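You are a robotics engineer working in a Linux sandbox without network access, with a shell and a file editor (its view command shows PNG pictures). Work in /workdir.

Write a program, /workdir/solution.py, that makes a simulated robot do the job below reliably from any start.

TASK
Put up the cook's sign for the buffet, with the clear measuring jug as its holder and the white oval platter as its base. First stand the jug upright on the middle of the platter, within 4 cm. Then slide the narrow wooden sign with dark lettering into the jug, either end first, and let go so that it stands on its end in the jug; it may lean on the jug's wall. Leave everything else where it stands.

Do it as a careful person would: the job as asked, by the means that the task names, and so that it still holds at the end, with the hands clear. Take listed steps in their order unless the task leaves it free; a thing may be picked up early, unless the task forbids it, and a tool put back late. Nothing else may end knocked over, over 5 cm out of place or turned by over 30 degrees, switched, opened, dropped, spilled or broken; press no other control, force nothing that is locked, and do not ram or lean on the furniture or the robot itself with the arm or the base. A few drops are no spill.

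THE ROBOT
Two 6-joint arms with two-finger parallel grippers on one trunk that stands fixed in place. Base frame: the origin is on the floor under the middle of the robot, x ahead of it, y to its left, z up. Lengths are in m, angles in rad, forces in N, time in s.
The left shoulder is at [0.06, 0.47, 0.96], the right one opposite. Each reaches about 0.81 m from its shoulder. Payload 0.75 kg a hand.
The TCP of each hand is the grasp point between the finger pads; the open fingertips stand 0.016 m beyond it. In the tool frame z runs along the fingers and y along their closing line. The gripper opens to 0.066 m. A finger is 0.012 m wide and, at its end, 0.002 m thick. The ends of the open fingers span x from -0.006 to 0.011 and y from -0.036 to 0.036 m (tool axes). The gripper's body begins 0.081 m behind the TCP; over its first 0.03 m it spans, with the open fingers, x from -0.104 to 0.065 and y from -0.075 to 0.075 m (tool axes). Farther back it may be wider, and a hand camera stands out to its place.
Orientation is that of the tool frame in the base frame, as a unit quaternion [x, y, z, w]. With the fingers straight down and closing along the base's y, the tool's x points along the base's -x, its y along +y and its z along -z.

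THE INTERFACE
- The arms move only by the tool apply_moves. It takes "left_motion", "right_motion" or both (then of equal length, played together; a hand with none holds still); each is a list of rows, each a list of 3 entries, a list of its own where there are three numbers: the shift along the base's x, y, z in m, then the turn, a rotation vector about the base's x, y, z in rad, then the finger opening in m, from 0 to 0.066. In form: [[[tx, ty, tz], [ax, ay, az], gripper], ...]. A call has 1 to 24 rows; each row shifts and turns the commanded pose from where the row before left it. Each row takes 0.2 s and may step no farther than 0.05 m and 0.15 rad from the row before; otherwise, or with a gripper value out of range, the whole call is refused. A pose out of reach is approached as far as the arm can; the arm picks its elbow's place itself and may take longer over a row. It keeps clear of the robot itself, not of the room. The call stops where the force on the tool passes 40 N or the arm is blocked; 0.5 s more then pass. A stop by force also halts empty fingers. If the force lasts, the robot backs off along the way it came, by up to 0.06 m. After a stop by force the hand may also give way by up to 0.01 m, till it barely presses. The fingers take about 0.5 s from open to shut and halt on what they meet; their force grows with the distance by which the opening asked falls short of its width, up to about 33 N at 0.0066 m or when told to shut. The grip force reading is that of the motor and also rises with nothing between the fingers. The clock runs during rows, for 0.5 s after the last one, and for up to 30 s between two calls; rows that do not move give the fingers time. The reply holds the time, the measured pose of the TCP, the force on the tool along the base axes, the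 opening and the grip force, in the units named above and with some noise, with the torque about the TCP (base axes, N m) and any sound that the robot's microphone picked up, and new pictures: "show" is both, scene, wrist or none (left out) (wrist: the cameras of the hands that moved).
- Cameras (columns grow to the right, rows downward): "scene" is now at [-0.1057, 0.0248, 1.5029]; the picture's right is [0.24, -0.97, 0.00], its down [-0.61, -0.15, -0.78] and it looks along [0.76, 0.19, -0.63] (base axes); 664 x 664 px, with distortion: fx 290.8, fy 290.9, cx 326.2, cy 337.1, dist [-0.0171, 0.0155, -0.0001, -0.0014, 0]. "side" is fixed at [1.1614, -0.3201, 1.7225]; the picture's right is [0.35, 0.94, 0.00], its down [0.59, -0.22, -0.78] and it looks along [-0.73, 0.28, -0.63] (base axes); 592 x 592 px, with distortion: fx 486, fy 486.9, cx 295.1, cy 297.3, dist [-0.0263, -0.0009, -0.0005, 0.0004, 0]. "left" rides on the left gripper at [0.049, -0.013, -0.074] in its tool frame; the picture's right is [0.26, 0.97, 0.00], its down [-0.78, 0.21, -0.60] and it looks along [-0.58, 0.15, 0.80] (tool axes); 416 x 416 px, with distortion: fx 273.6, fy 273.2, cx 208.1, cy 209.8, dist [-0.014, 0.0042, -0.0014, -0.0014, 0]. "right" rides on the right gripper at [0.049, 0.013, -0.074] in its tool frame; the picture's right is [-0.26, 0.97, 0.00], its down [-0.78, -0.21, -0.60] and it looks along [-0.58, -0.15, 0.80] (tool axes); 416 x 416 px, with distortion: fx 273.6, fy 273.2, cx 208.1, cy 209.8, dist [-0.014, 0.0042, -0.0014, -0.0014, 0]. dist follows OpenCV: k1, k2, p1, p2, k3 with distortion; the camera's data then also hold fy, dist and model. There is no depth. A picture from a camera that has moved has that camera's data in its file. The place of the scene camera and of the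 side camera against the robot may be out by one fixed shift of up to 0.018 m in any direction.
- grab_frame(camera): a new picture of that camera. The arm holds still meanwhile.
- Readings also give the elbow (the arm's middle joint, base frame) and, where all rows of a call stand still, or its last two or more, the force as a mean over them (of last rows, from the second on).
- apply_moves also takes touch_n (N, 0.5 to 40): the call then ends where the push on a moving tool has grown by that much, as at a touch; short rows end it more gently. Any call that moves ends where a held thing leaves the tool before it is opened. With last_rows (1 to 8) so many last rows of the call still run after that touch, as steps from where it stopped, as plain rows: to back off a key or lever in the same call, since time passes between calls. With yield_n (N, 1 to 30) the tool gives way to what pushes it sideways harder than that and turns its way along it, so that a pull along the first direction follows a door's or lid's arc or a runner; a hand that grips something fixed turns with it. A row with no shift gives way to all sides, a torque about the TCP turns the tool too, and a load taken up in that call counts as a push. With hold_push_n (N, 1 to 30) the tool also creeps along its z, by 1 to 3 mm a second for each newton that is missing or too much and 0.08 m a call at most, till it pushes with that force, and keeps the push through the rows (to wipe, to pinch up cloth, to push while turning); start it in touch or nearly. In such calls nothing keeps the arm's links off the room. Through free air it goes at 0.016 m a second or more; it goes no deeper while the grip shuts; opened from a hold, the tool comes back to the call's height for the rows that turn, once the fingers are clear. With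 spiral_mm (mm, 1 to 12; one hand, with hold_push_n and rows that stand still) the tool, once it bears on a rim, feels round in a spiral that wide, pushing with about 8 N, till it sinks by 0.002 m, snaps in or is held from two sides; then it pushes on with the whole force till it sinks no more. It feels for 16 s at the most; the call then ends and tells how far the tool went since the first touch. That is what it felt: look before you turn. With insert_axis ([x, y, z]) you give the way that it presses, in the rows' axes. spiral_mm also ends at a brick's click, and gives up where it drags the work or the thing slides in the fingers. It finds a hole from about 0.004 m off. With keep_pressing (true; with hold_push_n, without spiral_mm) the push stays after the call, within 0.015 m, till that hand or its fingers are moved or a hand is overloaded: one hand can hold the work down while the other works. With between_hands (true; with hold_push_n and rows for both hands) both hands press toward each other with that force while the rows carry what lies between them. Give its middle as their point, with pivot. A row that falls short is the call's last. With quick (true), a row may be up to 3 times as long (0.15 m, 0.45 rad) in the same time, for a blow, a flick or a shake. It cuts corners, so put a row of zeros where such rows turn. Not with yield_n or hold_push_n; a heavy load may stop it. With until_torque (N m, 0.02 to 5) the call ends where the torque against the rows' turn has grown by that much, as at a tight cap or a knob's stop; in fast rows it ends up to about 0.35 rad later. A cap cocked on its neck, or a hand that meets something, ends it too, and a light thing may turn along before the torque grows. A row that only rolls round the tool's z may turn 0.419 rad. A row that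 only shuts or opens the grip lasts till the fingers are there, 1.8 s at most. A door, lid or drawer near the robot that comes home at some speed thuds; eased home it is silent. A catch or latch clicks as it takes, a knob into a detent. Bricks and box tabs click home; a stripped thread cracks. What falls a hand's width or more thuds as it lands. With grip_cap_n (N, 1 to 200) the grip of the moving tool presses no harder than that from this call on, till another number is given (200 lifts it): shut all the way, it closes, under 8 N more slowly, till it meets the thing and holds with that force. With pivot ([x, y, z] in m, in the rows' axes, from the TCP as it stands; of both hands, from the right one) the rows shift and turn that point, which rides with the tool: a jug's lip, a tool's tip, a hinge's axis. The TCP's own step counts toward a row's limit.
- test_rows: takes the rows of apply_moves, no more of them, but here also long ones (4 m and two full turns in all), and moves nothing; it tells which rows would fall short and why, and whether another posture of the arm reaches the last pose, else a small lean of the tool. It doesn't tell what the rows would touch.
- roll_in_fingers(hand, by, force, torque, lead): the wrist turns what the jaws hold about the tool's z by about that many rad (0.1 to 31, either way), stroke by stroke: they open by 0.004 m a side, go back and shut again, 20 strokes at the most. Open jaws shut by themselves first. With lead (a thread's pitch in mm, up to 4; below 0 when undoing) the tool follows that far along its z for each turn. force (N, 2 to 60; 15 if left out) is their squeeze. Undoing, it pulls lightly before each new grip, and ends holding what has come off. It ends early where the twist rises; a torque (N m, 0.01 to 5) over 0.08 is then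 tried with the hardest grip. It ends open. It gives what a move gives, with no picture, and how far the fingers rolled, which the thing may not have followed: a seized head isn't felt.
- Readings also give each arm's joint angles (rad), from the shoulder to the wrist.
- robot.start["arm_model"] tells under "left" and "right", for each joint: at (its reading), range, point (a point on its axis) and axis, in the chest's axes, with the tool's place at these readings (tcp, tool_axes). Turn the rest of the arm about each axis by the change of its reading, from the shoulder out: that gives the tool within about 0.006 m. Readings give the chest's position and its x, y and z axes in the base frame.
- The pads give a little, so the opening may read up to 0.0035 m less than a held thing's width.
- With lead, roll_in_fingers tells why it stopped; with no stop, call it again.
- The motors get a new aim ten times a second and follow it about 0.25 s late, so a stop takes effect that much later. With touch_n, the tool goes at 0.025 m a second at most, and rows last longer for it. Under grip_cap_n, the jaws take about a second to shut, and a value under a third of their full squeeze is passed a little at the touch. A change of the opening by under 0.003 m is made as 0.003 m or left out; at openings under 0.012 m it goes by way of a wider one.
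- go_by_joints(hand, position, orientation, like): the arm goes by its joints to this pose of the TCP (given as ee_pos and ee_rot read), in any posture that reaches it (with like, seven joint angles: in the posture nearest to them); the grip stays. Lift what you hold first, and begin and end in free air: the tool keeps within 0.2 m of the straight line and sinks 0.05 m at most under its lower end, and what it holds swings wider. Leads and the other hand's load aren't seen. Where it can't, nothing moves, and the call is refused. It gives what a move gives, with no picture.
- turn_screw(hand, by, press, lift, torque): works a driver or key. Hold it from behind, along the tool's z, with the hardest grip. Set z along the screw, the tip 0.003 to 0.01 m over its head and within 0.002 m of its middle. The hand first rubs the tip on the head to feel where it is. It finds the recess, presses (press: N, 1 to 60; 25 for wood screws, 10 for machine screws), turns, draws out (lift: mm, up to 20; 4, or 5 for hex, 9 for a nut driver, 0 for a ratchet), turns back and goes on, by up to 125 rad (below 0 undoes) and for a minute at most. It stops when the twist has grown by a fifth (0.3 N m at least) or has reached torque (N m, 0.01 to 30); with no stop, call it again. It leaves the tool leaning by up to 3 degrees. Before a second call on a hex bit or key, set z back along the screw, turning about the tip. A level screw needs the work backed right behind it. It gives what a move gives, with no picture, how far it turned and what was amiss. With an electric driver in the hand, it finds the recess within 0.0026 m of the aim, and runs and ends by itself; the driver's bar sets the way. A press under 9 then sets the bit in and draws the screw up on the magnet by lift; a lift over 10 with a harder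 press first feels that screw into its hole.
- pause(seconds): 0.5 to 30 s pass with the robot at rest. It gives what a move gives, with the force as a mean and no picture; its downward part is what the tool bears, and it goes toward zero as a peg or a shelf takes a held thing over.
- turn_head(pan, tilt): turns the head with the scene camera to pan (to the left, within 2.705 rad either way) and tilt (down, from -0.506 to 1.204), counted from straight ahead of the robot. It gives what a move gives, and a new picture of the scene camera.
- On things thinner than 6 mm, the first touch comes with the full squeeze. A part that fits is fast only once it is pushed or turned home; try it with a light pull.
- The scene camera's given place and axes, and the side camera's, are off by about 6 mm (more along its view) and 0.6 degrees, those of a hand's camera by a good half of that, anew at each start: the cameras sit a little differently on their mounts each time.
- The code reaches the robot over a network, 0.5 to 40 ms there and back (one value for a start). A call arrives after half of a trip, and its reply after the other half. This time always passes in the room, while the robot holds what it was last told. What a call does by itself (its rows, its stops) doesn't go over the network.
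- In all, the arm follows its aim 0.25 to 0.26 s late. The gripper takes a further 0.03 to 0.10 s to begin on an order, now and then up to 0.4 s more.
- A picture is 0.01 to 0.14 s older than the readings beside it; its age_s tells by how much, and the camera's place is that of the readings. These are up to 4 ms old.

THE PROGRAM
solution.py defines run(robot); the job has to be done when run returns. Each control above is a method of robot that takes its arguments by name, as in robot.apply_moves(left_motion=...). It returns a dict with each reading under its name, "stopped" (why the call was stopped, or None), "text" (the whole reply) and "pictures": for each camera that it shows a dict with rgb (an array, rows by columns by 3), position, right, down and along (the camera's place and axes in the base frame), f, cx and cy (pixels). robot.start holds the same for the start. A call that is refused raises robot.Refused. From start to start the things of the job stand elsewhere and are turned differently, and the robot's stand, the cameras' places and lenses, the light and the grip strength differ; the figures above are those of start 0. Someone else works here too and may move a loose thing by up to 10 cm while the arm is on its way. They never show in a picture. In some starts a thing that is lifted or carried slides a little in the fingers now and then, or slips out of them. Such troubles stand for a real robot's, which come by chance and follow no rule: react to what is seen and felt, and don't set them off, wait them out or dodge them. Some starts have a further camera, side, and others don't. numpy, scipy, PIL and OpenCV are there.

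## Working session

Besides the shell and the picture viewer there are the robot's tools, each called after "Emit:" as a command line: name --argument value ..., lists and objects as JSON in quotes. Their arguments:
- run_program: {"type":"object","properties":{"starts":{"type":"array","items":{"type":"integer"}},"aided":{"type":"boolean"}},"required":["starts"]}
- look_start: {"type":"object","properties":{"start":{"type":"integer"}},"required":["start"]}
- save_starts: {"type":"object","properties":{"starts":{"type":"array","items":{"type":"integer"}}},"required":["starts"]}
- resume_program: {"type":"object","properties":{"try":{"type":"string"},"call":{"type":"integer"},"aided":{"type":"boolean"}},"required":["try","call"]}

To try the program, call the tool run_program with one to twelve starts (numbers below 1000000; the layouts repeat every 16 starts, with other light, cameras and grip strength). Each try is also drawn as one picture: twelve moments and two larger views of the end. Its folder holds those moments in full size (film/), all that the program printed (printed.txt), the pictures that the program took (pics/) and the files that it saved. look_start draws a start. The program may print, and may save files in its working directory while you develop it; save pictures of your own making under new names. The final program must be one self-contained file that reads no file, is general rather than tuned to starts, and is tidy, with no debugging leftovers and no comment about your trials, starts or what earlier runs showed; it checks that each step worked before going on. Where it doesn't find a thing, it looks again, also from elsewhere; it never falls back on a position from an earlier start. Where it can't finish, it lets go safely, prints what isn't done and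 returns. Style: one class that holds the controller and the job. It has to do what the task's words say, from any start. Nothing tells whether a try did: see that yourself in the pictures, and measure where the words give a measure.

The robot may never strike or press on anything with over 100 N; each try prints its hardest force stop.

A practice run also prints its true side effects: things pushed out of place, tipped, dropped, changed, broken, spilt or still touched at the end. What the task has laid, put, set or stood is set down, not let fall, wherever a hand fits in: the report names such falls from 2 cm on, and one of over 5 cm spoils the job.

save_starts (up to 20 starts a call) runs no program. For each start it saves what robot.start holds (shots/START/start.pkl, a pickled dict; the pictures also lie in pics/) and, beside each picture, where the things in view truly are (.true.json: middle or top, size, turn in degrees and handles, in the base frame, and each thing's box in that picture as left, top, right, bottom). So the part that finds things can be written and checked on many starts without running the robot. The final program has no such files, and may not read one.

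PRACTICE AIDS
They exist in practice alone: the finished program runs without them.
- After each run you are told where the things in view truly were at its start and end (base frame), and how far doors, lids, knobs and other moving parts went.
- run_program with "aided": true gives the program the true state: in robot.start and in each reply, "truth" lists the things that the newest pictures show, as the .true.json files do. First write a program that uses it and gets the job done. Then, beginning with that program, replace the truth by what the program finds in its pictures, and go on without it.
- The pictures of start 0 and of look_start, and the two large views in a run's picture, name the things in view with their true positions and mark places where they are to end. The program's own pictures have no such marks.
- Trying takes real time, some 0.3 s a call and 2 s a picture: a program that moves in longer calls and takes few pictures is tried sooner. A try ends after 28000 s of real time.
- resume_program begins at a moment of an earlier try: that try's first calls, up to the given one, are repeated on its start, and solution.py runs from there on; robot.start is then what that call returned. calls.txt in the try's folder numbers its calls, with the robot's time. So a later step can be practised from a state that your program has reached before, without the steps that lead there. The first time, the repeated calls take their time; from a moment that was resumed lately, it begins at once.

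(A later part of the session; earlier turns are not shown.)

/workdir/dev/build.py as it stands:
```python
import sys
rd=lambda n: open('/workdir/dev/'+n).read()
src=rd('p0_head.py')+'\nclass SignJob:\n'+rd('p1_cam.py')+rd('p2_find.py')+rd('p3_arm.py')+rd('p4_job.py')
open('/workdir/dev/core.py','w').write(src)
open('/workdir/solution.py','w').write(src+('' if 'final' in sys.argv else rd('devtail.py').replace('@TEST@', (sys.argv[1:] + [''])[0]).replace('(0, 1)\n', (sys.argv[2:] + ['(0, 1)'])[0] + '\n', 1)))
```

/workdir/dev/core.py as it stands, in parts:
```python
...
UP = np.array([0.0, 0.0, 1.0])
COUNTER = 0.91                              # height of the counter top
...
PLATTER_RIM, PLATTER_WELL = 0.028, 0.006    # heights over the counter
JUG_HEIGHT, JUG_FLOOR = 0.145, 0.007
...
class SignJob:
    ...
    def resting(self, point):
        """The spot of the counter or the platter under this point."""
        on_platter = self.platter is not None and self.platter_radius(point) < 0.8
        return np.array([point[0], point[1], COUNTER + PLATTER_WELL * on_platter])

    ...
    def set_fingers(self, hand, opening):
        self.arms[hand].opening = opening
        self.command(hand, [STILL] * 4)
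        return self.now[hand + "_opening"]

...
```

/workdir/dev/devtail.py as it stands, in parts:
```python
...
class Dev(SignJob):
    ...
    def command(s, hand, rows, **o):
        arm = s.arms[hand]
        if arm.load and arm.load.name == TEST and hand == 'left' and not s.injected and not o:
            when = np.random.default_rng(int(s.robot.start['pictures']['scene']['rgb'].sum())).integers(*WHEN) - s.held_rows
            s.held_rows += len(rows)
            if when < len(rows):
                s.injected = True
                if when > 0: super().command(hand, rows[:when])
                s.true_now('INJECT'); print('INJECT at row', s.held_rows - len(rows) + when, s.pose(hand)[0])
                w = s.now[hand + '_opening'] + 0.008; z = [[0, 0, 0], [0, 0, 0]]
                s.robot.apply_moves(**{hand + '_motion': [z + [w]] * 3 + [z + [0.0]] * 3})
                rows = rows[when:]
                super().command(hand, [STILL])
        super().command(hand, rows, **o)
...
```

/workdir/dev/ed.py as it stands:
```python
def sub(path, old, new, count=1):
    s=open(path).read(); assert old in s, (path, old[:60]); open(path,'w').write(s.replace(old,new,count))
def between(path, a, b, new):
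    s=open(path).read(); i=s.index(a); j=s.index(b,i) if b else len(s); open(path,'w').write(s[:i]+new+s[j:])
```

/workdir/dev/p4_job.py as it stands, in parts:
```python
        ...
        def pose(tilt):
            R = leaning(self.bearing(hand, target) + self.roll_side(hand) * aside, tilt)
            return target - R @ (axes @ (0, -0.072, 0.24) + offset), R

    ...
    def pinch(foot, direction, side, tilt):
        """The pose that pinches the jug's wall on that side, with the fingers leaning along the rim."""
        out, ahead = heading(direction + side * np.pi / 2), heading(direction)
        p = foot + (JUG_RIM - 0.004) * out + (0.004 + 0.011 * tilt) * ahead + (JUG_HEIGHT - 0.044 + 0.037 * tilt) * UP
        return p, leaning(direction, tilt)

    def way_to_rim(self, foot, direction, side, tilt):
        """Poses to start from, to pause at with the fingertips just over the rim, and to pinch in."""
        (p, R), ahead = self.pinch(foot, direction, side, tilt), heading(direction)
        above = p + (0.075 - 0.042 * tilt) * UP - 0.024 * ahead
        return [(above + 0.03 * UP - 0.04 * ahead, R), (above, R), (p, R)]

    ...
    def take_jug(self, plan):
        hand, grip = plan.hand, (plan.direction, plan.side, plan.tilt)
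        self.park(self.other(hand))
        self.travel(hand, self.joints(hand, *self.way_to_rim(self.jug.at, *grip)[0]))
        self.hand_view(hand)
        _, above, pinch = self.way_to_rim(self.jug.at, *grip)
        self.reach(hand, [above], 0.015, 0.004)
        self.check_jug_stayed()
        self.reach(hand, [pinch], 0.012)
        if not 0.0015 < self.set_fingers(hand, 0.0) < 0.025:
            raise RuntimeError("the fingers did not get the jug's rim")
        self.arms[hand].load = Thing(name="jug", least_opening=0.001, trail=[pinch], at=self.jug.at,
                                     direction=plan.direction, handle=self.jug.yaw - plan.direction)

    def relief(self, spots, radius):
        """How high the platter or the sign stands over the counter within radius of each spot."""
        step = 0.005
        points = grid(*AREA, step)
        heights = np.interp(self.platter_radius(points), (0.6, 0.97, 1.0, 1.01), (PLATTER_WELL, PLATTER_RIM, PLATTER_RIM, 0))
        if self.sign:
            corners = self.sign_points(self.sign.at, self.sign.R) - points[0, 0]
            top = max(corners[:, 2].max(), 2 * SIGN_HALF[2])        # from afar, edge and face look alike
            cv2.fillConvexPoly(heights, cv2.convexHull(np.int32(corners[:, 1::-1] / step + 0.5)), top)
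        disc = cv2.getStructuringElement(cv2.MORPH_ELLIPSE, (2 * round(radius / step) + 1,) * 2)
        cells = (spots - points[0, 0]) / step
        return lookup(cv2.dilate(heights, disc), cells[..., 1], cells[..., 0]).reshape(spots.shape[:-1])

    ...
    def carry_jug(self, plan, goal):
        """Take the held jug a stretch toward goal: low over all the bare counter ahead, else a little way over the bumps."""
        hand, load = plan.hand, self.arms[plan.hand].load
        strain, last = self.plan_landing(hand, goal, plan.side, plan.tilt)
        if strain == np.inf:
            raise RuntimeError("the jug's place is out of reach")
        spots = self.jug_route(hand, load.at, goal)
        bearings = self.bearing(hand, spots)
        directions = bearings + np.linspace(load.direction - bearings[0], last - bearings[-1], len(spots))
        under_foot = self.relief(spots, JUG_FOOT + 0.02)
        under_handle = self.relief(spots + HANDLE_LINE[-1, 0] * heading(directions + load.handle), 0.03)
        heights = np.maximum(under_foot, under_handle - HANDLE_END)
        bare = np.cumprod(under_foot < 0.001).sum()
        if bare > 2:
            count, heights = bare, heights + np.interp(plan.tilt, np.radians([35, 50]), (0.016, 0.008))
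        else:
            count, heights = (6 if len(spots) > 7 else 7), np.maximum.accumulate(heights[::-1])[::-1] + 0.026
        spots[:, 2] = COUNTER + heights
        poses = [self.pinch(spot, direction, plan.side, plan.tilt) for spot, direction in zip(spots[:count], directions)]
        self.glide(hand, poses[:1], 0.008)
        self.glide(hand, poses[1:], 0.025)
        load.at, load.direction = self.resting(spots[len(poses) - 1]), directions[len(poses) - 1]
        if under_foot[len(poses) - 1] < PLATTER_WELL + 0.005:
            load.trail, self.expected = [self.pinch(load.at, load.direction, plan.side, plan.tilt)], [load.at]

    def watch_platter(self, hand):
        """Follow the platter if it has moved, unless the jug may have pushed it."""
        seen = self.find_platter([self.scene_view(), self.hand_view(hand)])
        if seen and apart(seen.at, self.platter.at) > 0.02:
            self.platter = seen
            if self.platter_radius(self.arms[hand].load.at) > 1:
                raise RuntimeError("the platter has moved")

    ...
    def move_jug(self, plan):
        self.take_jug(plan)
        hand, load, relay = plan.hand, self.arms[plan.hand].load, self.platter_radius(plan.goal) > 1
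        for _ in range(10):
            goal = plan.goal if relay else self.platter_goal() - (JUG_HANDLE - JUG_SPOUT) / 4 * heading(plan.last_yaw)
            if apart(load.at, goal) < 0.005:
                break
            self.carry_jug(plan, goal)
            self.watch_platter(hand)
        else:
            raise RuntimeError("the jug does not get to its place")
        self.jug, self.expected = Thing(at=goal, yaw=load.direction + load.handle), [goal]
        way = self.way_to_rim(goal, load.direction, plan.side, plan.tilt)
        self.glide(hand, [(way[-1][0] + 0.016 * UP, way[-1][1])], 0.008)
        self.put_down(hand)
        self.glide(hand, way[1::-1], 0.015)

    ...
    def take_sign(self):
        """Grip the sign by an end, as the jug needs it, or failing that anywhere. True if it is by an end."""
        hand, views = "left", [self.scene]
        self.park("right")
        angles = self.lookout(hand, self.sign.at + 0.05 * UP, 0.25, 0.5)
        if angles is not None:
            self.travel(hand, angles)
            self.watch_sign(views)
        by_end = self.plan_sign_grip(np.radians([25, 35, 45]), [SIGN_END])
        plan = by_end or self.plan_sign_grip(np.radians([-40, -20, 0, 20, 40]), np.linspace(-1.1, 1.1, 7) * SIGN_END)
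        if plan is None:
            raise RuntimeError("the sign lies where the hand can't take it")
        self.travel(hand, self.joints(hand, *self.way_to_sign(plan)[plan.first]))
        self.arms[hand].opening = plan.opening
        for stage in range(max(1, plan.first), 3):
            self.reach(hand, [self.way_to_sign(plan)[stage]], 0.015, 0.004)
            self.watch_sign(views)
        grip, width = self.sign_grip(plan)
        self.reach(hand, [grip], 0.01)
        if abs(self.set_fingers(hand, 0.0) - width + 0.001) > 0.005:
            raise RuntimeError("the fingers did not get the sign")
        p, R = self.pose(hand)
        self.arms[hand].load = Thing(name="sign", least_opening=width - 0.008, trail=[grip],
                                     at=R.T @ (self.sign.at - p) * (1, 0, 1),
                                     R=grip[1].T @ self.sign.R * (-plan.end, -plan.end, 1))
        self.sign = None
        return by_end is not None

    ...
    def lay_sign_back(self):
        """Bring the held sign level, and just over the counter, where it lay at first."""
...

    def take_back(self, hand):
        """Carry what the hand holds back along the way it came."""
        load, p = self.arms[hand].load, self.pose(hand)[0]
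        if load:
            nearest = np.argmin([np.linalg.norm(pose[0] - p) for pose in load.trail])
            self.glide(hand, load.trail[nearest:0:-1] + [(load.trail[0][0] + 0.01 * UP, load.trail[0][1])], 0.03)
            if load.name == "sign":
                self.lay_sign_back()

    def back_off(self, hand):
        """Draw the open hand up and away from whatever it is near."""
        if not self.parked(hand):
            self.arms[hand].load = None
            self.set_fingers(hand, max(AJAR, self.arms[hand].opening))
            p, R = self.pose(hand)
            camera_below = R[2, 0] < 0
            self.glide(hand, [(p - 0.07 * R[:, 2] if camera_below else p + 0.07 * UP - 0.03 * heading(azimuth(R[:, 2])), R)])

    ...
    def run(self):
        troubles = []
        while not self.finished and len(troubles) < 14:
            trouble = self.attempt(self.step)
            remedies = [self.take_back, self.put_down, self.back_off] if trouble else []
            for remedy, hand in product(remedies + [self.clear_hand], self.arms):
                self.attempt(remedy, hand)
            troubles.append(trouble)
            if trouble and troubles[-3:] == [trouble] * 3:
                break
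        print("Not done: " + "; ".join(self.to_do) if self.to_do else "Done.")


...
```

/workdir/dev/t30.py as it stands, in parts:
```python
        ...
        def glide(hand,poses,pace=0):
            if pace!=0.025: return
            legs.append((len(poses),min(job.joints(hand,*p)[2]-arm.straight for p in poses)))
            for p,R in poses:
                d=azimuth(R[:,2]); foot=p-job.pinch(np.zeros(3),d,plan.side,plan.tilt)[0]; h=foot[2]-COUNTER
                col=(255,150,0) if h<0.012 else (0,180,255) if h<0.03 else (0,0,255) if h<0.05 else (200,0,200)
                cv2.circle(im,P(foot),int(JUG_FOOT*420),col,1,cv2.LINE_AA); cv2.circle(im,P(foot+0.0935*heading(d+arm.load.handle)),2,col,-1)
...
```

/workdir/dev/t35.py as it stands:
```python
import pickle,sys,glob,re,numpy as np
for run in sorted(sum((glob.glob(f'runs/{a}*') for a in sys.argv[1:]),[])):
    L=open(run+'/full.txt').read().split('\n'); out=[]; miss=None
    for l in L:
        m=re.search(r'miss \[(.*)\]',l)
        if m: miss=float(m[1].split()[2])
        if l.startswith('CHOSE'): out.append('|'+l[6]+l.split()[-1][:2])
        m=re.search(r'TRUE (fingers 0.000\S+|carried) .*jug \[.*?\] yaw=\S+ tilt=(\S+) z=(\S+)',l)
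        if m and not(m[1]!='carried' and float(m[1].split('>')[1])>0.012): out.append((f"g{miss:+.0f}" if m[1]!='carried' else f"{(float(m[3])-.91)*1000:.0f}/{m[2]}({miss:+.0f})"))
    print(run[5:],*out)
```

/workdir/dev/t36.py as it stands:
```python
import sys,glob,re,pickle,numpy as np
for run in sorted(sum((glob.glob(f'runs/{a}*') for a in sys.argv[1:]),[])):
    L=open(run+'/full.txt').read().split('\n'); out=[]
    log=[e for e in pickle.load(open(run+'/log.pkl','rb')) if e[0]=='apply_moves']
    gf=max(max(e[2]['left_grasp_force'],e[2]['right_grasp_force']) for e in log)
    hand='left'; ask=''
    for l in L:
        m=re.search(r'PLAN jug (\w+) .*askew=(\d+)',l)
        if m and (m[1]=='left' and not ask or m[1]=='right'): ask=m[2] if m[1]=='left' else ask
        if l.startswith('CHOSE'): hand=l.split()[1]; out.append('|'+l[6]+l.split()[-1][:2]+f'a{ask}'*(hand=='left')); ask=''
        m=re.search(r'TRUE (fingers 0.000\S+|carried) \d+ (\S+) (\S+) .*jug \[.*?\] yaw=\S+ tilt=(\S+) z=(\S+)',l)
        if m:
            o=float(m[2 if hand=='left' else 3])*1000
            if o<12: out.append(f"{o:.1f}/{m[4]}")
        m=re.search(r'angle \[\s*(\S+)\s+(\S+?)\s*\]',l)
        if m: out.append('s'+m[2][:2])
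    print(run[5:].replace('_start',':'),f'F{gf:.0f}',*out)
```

```bash
cd /workdir/dev && python3 - <<'E'
from ed import *
f='p4_job.py'
sub(f,"(0.004 + 0.011 * tilt) * ahead + (JUG_HEIGHT - 0.044 + 0.037 * tilt) * UP","(0.006 + 0.013 * tilt) * ahead + (JUG_HEIGHT - 0.06 + 0.048 * tilt) * UP")
sub(f,"(0.075 - 0.042 * tilt) * UP - 0.024 * ahead","(0.09 - 0.052 * tilt) * UP - 0.027 * ahead")
E
python3 build.py jug "(3, 30)"; cd ..; python3 dev/t30.py
```

```text
0 ['r40 8/0.6', 'l27 9/0.7 5/0.6 5/0.8 5/0.8'] 0.008 0.7s
1 ['l27 7/1.1 5/1.1 5/0.9 4/0.9'] 0.008 0.2s
2 ['r31 10/0.8', 'l27 5/0.9 5/0.9 4/1.1'] 0.008 0.6s
3 ['r27 7/0.8', 'l35 10/0.3 5/0.6 5/0.8 4/0.6'] 0.020 0.7s
4 ['r40 11/0.7', 'l27 11/0.9 5/1.0 5/1.1 4/1.2'] 0.008 0.7s
5 ['r27 7/1.0', 'l27 9/1.0 5/0.9 5/0.9 5/1.0'] 0.008 0.7s
6 ['r27 4/0.7', 'l27 7/1.0 5/1.1 5/1.0 3/1.1'] 0.008 0.8s
7 ['lpull', 'l27 2/0.8 5/0.8 5/0.9 5/0.9'] 0.008 0.6s
8 ['r27 9/0.8', 'l27 5/0.9 5/0.8 5/0.8 4/0.8'] 0.008 0.8s
9 ['r27 6/1.0', 'l27 11/1.0 5/1.2 5/1.2 4/1.3'] 0.008 0.9s
10 ['r27 12/1.0', 'l35 10/1.1 5/1.6 4/1.7 5/1.2 6/0.7'] 0.012 0.6s
11 ['r27 15/1.3', 'l27 3/1.0 5/0.9 5/0.9 2/0.9'] 0.008 0.6s
12 ['r27 8/0.7', 'l27 11/0.9 5/0.9 5/0.8 5/0.8'] 0.008 0.7s
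13 ['r27 9/0.8', 'l27 5/0.9 5/1.0 4/1.2'] 0.008 0.8s
14 ['r27 10/1.1', 'l27 3/1.0 5/0.9 5/0.8 3/0.7'] 0.008 0.8s
15 ['r27 9/1.3', 'l27 9/0.9 5/1.1 5/1.1 4/1.1'] 0.008 0.7s
```

Emit:
run_program --starts '[129,130,131,132,133,134,136,138]' --aided true

```text
start 129: the program ran to its end; ended at 157 s after 108 calls; force stops 0; side effects: none; picture: runs/023_start129/film.png
truly, at the start (base frame, m): measuring jug middle [0.429, 0.027, 0.982], turned -16.0 degrees; serving platter middle [0.62, 0.32, 0.924], turned -90.0 degrees; wooden sign middle [0.389, 0.325, 0.932], turned 110.0 degrees; dial middle [0.67, -0.41, 0.958], turned to 0.0 degrees (shut 0.0, open 355.0); kitchen timer middle [0.67, -0.41, 0.927], turned -105.0 degrees
truly, at the end (base frame, m): measuring jug middle [0.627, 0.324, 0.989], turned 27.0 degrees; serving platter middle [0.62, 0.32, 0.924], turned -90.0 degrees; wooden sign middle [0.612, 0.316, 1.005], turned 24.0 degrees; dial middle [0.67, -0.41, 0.958], turned to 0.0 degrees (shut 0.0, open 355.0); kitchen timer middle [0.67, -0.41, 0.927], turned -105.0 degrees
truly, parts that move: dial turns from 0 (shut) to 355 (open) degrees: 0 at the start, 0 to 0 on the way, 0 at the end; top linen unit drawer slides from 0 (shut) to 495 (open) mm: 0 at the start, 0 to 0 on the way, 0 at the end; tongs lock ring slides from 0 (shut) to 13 (open) mm: -0 at the start, -0 to -0 on the way, -0 at the end; pan unit drawer slides from 0 (shut) to 495 (open) mm: 0 at the start, 0 to 0 on the way, 0 at the end; heat dial turns from 0 (shut) to 220 (open) degrees: 40 at the start, 40 to 40 on the way, 40 at the end
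CHOSE left [0.616 0.32  0.916] 27
INJECT at row 21 [0.531 0.286 1.071]
CHOSE left [0.612 0.32  0.916] 27
Done.
cpu 40.159811135000005

start 130: the program ran to its end; ended at 167 s after 110 calls; force stops 0; side effects: none; picture: runs/023_start130/film.png
truly, at the start (base frame, m): measuring jug middle [0.535, -0.098, 0.982], turned -111.0 degrees; serving platter middle [0.52, 0.22, 0.924], turned -90.0 degrees; wooden sign middle [0.294, 0.249, 0.932], turned -118.0 degrees; dial middle [0.57, -0.51, 0.958], turned to 0.0 degrees (shut 0.0, open 355.0); kitchen timer middle [0.57, -0.51, 0.927], turned -105.0 degrees; sauce bowl middle [0.59, -0.3, 0.933], turned -90.0 degrees; sauce spoon middle [0.61, -0.4, 0.919], turned 3.0 degrees; green tomato slice middle [0.6, 0.659, 0.92], turned 98.0 degrees; pan unit drawer middle [0.506, 0.37, 0.786], slid to 0.0 (shut 0.0, open 0.495)
truly, at the end (base frame, m): measuring jug middle [0.526, 0.21, 0.989], turned -70.0 degrees; serving platter middle [0.52, 0.22, 0.924], turned -90.0 degrees; wooden sign middle [0.521, 0.223, 1.005], turned 108.0 degrees; dial middle [0.57, -0.51, 0.958], turned to 0.0 degrees (shut 0.0, open 355.0); kitchen timer middle [0.57, -0.51, 0.927], turned -105.0 degrees; sauce bowl middle [0.59, -0.3, 0.933], turned -90.0 degrees; sauce spoon middle [0.61, -0.4, 0.919], turned 3.0 degrees; green tomato slice middle [0.6, 0.659, 0.92], turned 98.0 degrees; pan unit drawer middle [0.506, 0.37, 0.786], slid to 0.0 (shut 0.0, open 0.495)
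truly, parts that move: dial turns from 0 (shut) to 355 (open) degrees: 0 at the start, 0 to 0 on the way, 0 at the end; pan unit drawer slides from 0 (shut) to 495 (open) mm: 0 at the start, 0 to 0 on the way, 0 at the end; ketchup bottle flip lid turns from 0 (shut) to 150 (open) degrees: -0 at the start, -0 to -0 on the way, -0 at the end; top linen unit drawer slides from 0 (shut) to 495 (open) mm: 0 at the start, 0 to 0 on the way, 0 at the end; tongs lock ring slides from 0 (shut) to 13 (open) mm: -0 at the start, -0 to -0 on the way, -0 at the end; heat dial turns from 0 (shut) to 220 (open) degrees: 40 at the start, 40 to 40 on the way, 40 at the end; second linen unit drawer slides from 0 (shut) to 495 (open) mm: 0 at the start, 0 to 0 on the way, 0 at the end
CHOSE right [0.4  0.02 0.91] 31
CHOSE left [0.524 0.22  0.916] 27
Done.
cpu 38.732566264999996

start 131: the program ran to its end; ended at 280 s after 196 calls; force stops 0; side effects: none; picture: runs/023_start131/film.png
truly, at the start (base frame, m): measuring jug middle [0.47, -0.159, 0.982], turned -131.0 degrees; serving platter middle [0.68, 0.285, 0.924], turned -86.0 degrees; wooden sign middle [0.448, 0.137, 0.932], turned 93.0 degrees
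truly, at the end (base frame, m): measuring jug middle [0.689, 0.268, 0.989], turned -82.0 degrees; serving platter middle [0.682, 0.288, 0.924], turned -86.0 degrees; wooden sign middle [0.691, 0.281, 1.005], turned -70.0 degrees
truly, parts that move: dial turns from 0 (shut) to 355 (open) degrees: 0 at the start, 0 to 0 on the way, 0 at the end; top linen unit drawer slides from 0 (shut) to 495 (open) mm: 0 at the start, 0 to 0 on the way, 0 at the end; tongs lock ring slides from 0 (shut) to 13 (open) mm: -0 at the start, -0 to -0 on the way, -0 at the end; pan unit drawer slides from 0 (shut) to 495 (open) mm: 0 at the start, 0 to 0 on the way, 0 at the end; heat dial turns from 0 (shut) to 220 (open) degrees: 40 at the start, 40 to 40 on the way, 40 at the end
CHOSE right [ 0.46 -0.04  0.91] 27
CHOSE left [0.46 0.34 0.91] 35
Trouble: the jug is no longer where it was
CHOSE right [ 0.46 -0.04  0.91] 27
CHOSE left [0.46 0.34 0.91] 35
INJECT at row 15 [0.498 0.091 1.043]
CHOSE left [0.67  0.292 0.916] 35
Done.
cpu 57.403168636000004

start 132: the program ran to its end; ended at 164 s after 113 calls; force stops 0; side effects: none; picture: runs/023_start132/film.png
truly, at the start (base frame, m): measuring jug middle [0.55, -0.008, 0.982], turned 66.0 degrees; serving platter middle [0.551, 0.352, 0.924], turned 100.0 degrees; wooden sign middle [0.359, 0.186, 0.932], turned 89.0 degrees; dial middle [0.62, -0.46, 0.958], turned to 0.0 degrees (shut 0.0, open 355.0); kitchen timer middle [0.62, -0.46, 0.927], turned -105.0 degrees
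truly, at the end (base frame, m): measuring jug middle [0.564, 0.352, 0.989], turned 111.0 degrees; serving platter middle [0.551, 0.352, 0.924], turned 100.0 degrees; wooden sign middle [0.565, 0.34, 1.005], turned 121.0 degrees; dial middle [0.62, -0.46, 0.958], turned to 0.0 degrees (shut 0.0, open 355.0); kitchen timer middle [0.62, -0.46, 0.927], turned -105.0 degrees
truly, parts that move: dial turns from 0 (shut) to 355 (open) degrees: 0 at the start, 0 to 0 on the way, 0 at the end; ketchup bottle flip lid turns from 0 (shut) to 150 (open) degrees: -0 at the start, -0 to -0 on the way, -0 at the end; top linen unit drawer slides from 0 (shut) to 495 (open) mm: 0 at the start, 0 to 0 on the way, 0 at the end; tongs lock ring slides from 0 (shut) to 13 (open) mm: -0 at the start, -0 to -0 on the way, -0 at the end; heat dial turns from 0 (shut) to 220 (open) degrees: 40 at the start, 40 to 40 on the way, 40 at the end; second linen unit drawer slides from 0 (shut) to 495 (open) mm: 0 at the start, 0 to 0 on the way, 0 at the end; pan unit drawer slides from 0 (shut) to 495 (open) mm: 0 at the start, 0 to 0 on the way, 0 at the end
CHOSE right [ 0.36 -0.01  0.91] 40
CHOSE left [0.56  0.348 0.916] 27
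INJECT at row 14 [0.412 0.069 1.026]
Done.
cpu 32.107616726

start 133: the program ran to its end; ended at 338 s after 238 calls; force stops 0; side effects: measuring jug tipped; picture: runs/023_start133/film.png
truly, at the start (base frame, m): measuring jug middle [0.406, -0.117, 0.982], turned -117.0 degrees; serving platter middle [0.578, 0.336, 0.924], turned 97.0 degrees; wooden sign middle [0.358, 0.196, 0.932], turned -62.0 degrees; dial middle [0.62, -0.46, 0.958], turned to 0.0 degrees (shut 0.0, open 355.0); kitchen timer middle [0.62, -0.46, 0.927], turned -105.0 degrees
truly, at the end (base frame, m): measuring jug middle [0.57, 0.329, 0.978], turned -118.0 degrees; serving platter middle [0.583, 0.371, 0.924], turned 121.0 degrees; wooden sign middle [0.358, 0.196, 0.932], turned -62.0 degrees; dial middle [0.62, -0.46, 0.958], turned to 0.0 degrees (shut 0.0, open 355.0); kitchen timer middle [0.62, -0.46, 0.927], turned -105.0 degrees
truly, parts that move: dial turns from 0 (shut) to 355 (open) degrees: 0 at the start, 0 to 0 on the way, 0 at the end; top linen unit drawer slides from 0 (shut) to 495 (open) mm: 0 at the start, 0 to 0 on the way, 0 at the end; tongs lock ring slides from 0 (shut) to 13 (open) mm: -0 at the start, -0 to -0 on the way, -0 at the end; second linen unit drawer slides from 0 (shut) to 495 (open) mm: 0 at the start, 0 to 0 on the way, 0 at the end; pan unit drawer slides from 0 (shut) to 495 (open) mm: 0 at the start, 0 to 0 on the way, 0 at the end; heat dial turns from 0 (shut) to 220 (open) degrees: 40 at the start, 40 to 40 on the way, 40 at the end; ketchup bottle flip lid turns from 0 (shut) to 150 (open) degrees: -0 at the start, -0 to -0 on the way, -0 at the end
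CHOSE right [ 0.35 -0.02  0.91] 27
CHOSE left [0.576 0.34  0.916] 27
INJECT at row 15 [0.445 0.089 1.041]
Trouble: no upright jug was found
Trouble: no upright jug was found
Trouble: no upright jug was found
Not done: the jug is not on the middle of the platter; the sign does not stand in the jug
cpu 95.413998823

start 134: the program ran to its end; ended at 208 s after 145 calls; force stops 0; side effects: none; picture: runs/023_start134/film.png
truly, at the start (base frame, m): measuring jug middle [0.452, -0.03, 0.982], turned 45.0 degrees; serving platter middle [0.579, 0.335, 0.924], turned 94.0 degrees; wooden sign middle [0.377, 0.349, 0.932], turned -117.0 degrees; dial middle [0.67, -0.36, 0.958], turned to 0.0 degrees (shut 0.0, open 355.0); kitchen timer middle [0.67, -0.36, 0.927], turned -105.0 degrees
truly, at the end (base frame, m): measuring jug middle [0.58, 0.335, 0.989], turned 108.0 degrees; serving platter middle [0.579, 0.335, 0.924], turned 94.0 degrees; wooden sign middle [0.582, 0.322, 1.005], turned 117.0 degrees; dial middle [0.67, -0.36, 0.958], turned to 0.0 degrees (shut 0.0, open 355.0)
truly, parts that move: dial turns from 0 (shut) to 355 (open) degrees: 0 at the start, 0 to 0 on the way, 0 at the end; top linen unit drawer slides from 0 (shut) to 495 (open) mm: 0 at the start, 0 to 0 on the way, 0 at the end; second linen unit drawer slides from 0 (shut) to 495 (open) mm: 0 at the start, 0 to 0 on the way, 0 at the end; tongs lock ring slides from 0 (shut) to 13 (open) mm: -0 at the start, -0 to -0 on the way, -0 at the end; pan unit drawer slides from 0 (shut) to 495 (open) mm: 0 at the start, 0 to 0 on the way, 0 at the end; heat dial turns from 0 (shut) to 220 (open) degrees: 40 at the start, 40 to 40 on the way, 40 at the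 end
CHOSE right [0.41 0.02 0.91] 27
CHOSE left [0.58  0.332 0.916] 27
INJECT at row 15 [0.404 0.121 1.07 ]
Trouble: the jug slipped out of the left hand
CHOSE left [0.58  0.332 0.916] 27
Done.
cpu 41.968930125

start 136: the program ran to its end; ended at 192 s after 131 calls; force stops 0; side effects: none; picture: runs/023_start136/film.png
truly, at the start (base frame, m): measuring jug middle [0.44, -0.118, 0.982], turned 127.0 degrees; serving platter middle [0.596, 0.267, 0.924], turned 92.0 degrees; wooden sign middle [0.388, 0.214, 0.932], turned -56.0 degrees; dial middle [0.67, -0.46, 0.958], turned to 0.0 degrees (shut 0.0, open 355.0); kitchen timer middle [0.67, -0.46, 0.927], turned -105.0 degrees
truly, at the end (base frame, m): measuring jug middle [0.611, 0.267, 0.989], turned -151.0 degrees; serving platter middle [0.596, 0.267, 0.924], turned 92.0 degrees; wooden sign middle [0.622, 0.273, 1.005], turned 27.0 degrees; dial middle [0.67, -0.46, 0.958], turned to 0.0 degrees (shut 0.0, open 355.0); kitchen timer middle [0.67, -0.46, 0.927], turned -105.0 degrees
truly, parts that move: dial turns from 0 (shut) to 355 (open) degrees: 0 at the start, 0 to 0 on the way, 0 at the end; top linen unit drawer slides from 0 (shut) to 495 (open) mm: 0 at the start, 0 to 0 on the way, 0 at the end; second linen unit drawer slides from 0 (shut) to 495 (open) mm: 0 at the start, 0 to 0 on the way, 0 at the end; tongs lock ring slides from 0 (shut) to 13 (open) mm: -0 at the start, -0 to -0 on the way, -0 at the end; pan unit drawer slides from 0 (shut) to 495 (open) mm: 0 at the start, 0 to 0 on the way, 0 at the end; heat dial turns from 0 (shut) to 220 (open) degrees: 40 at the start, 40 to 40 on the way, 40 at the end
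CHOSE right [0.4  0.02 0.91] 27
CHOSE left [0.6   0.264 0.916] 27
INJECT at row 5 [0.464 0.075 1.031]
LAY BACK
Done.
cpu 42.682936228

start 138: the program ran to its end; ended at 191 s after 132 calls; force stops 0; side effects: none; picture: runs/023_start138/film.png
truly, at the start (base frame, m): measuring jug middle [0.422, -0.227, 0.982], turned -121.0 degrees; serving platter middle [0.639, 0.208, 0.924], turned -91.0 degrees; wooden sign middle [0.475, 0.119, 0.932], turned 84.0 degrees; dial middle [0.67, -0.51, 0.958], turned to 0.0 degrees (shut 0.0, open 355.0); kitchen timer middle [0.67, -0.51, 0.927], turned -105.0 degrees
truly, at the end (base frame, m): measuring jug middle [0.646, 0.193, 0.989], turned -73.0 degrees; serving platter middle [0.639, 0.208, 0.924], turned -91.0 degrees; wooden sign middle [0.647, 0.203, 1.005], turned -76.0 degrees; dial middle [0.67, -0.51, 0.958], turned to 0.0 degrees (shut 0.0, open 355.0); kitchen timer middle [0.67, -0.51, 0.927], turned -105.0 degrees
truly, parts that move: dial turns from 0 (shut) to 355 (open) degrees: 0 at the start, 0 to 0 on the way, 0 at the end; top linen unit drawer slides from 0 (shut) to 495 (open) mm: 0 at the start, 0 to 0 on the way, 0 at the end; tongs lock ring slides from 0 (shut) to 13 (open) mm: -0 at the start, -0 to -0 on the way, -0 at the end; second linen unit drawer slides from 0 (shut) to 495 (open) mm: 0 at the start, 0 to 0 on the way, 0 at the end; pan unit drawer slides from 0 (shut) to 495 (open) mm: 0 at the start, 0 to 0 on the way, 0 at the end; heat dial turns from 0 (shut) to 220 (open) degrees: 40 at the start, 40 to 40 on the way, 40 at the end
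CHOSE right [ 0.4  -0.03  0.91] 27
Trouble: the jug is no longer where it was
CHOSE right [ 0.4  -0.03  0.91] 27
CHOSE left [0.634 0.211 0.916] 35
INJECT at row 21 [0.46  0.083 1.09 ]
Done.
cpu 41.165265822
```

```bash
cd /workdir && python3 dev/t35.py 023; python3 dev/t36.py 023
```

```text
023_start129 |l27 g-1 15/1(+0) 51/1(-2) 5/4(-3) 1/5(+5) |l27 g-2 27/1(-8)
023_start130 |r31 g-2 15/1(-4) |l27 g-1 50/1(-4) 43/2(+0) 29/1(-4)
023_start131 |r27 g-1 12/1(-5) |l35 |r27 g+0 11/1(-2) |l35 g-2 9/5(-6) 12/7(-3) 20/7(+2) -5/7(+4) |l35 g-1 25/9(-2) 6/8(-4)
023_start132 |r40 g-3 26/1(+1) |l27 g-2 0/1(-5) 41/1(-1) 31/1(-2) 15/1(-7)
023_start133 |r27 g-2 13/1(-3) |l27 g-1 15/2(-0) 1/17(-0) -12/46(+0) -28/48(-2) -28/48(-2)
023_start134 |r27 g+2 10/1(-3) |l27 g+0 7/1(-6) |l27 g-3 48/0(-7) 40/1(-6) 34/1(+1)
023_start136 |r27 g-3 10/4(-6) |l27 g-2 -1/3(-1) 21/4(-6) 17/4(-5) 2/4(-4)
023_start138 |r27 |r27 g-2 16/2(-0) |l35 g-1 71/0(-4) 70/0(-5) 29/1(-5) 11/2(-0)
023:129 F33 |l27a8 7.6/1 7.5/1 7.5/1 4.1/4 4.1/5 |l27a8 7.7/2 7.7/1 s52 s50 s53
023:130 F34 |r31 8.1/2 8.1/1 |l27a6 7.2/2 7.2/1 7.2/2 7.2/1 s56 s54 s54
023:131 F34 |r27 7.4/2 7.4/1 |l35a22 |r27 6.4/2 6.4/1 |l35a16 9.6/1 7.8/5 3.2/7 2.7/7 2.7/7 |l35a12 9.0/1 3.0/9 3.0/8 s55 s54 s55
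023:132 F34 |r40 10.6/1 10.3/1 |l27a15 7.0/1 5.3/1 5.3/1 5.3/1 5.3/1 s55 s53 s53
023:133 F23 |r27 7.4/2 7.4/1 |l27a8 8.2/2 7.9/2 4.4/17 4.6/46 3.8/48 3.8/48
023:134 F34 |r27 6.2/1 6.2/1 |l27a13 6.7/2 6.7/1 |l27a23 7.1/1 7.1/0 7.1/1 7.1/1 s57 s55 s56
023:136 F28 |r27 7.3/1 6.2/4 |l27a9 7.9/2 6.0/3 5.7/4 5.7/4 5.7/4 s49 s54 s50 s50
023:138 F27 |r27 |r27 7.0/3 6.7/2 |l35a12 9.9/1 9.7/0 9.7/0 6.5/1 6.5/2 s56 s55 s57
```

```bash
cd /workdir/dev && python3 - <<'E'
from ed import *
f='p4_job.py'
sub(f,'''        if not 0.0015 < self.set_fingers(hand, 0.0) < 0.025:
            raise RuntimeError("the fingers did not get the jug's rim")
        self.arms[hand].load = Thing(name="jug", least_opening=0.001, trail=[pinch], at=self.jug.at,
''','''        width = self.set_fingers(hand, 0.0)
        if not 0.0015 < width < 0.025:
            raise RuntimeError("the fingers did not get the jug's rim")
        self.arms[hand].load = Thing(name="jug", width=width, least_opening=0.001, trail=[pinch], at=self.jug.at,
''')
sub(f,'''    def relief(self''','''    def sag(self, hand):
        """How far the load has slid down. The fingers narrow to their tips, so they close as a round wall slides."""
        return np.clip(9 * (self.arms[hand].load.width - self.now[hand + "_opening"]), 0, 0.04)

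    def relief(self''')
between(f,"        bare = np.cumprod(under_foot","    def watch_platter",'''        bare = np.cumprod(under_foot < 0.001).sum()
        if bare > 2:
            count, heights = bare, heights + np.interp(plan.tilt, np.radians([35, 50]), (0.016, 0.008))
        else:
            count, heights = min(len(spots), 7), np.maximum.accumulate(heights[::-1])[::-1] + 0.026
        spots[:, 2] = COUNTER + heights
        for leg in np.split(np.arange(count), [1] if bare > 2 else range(1, count, 2)):
            if 0 < bare <= 2 and leg[0] <= 1 and self.sag(hand) > 0.012:
                raise RuntimeError("the jug has slid in the fingers")
            poses = [self.pinch(spots[i] + self.sag(hand) * UP, directions[i], plan.side, plan.tilt) for i in leg]
            self.glide(hand, poses, 0.025 if leg[0] else 0.008)
        load.at, load.direction = self.resting(spots[count - 1]), directions[count - 1]
        if under_foot[count - 1] < PLATTER_WELL + 0.005:
            load.trail, self.expected = [self.pinch(load.at, load.direction, plan.side, plan.tilt)], [load.at]

''')
sub(f,"[(way[-1][0] + 0.016 * UP, way[-1][1])], 0.008)","[(way[-1][0] + (0.016 + self.sag(hand)) * UP, way[-1][1])], 0.008)")
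sub(f,'Thing(name="sign", least_opening','Thing(name="sign", width=0.0, least_opening')
between(f,"    def take_back(","    def back_off(",'''    def take_back(self, hand):
        """Carry what the hand holds back along the way it came."""
        load, here = self.arms[hand].load, self.pose(hand)[0]
        if load:
            nearest = np.argmin([np.linalg.norm(p - here) for p, _ in load.trail])
            way = load.trail[nearest:0:-1] + [(load.trail[0][0] + 0.01 * UP, load.trail[0][1])]
            self.glide(hand, [(p + self.sag(hand) * UP, R) for p, R in way], 0.03)
            if load.name == "sign":
                self.lay_sign_back()

''')
sub(f,"len(troubles) < 14","len(troubles) < 18")
sub(f,"troubles[-3:] == [trouble] * 3","troubles[-4:] == [trouble] * 4")
E
grep -n "glide" /workdir/dev/t30.py | head -3; python3 build.py jug "(3, 34)"
```

```text
29:        def glide(hand,poses,pace=0):
38:        job.take_jug=take; job.glide=glide; job.watch_platter=job.put_down=lambda h:None; job.reach=lambda *a:None
```

```bash
cd /workdir/dev && python3 - <<'E'
from ed import *
f='p4_job.py'
sub(f,'''        if abs(self.set_fingers(hand, 0.0) - width + 0.001) > 0.005:
''','''        held = self.set_fingers(hand, 0.0)
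        if abs(held - width + 0.001) > 0.005:
''')
sub(f,'width=0.0, least_opening','width=held, least_opening')
sub('devtail.py',"[z + [w]] * 3 + [z + [0.0]] * 3","[z + [w]] * (3 if when % 2 else 2) + [z + [0.0]] * 3")
E
python3 build.py jug "(3, 34)"
```

```text
(no output)
```

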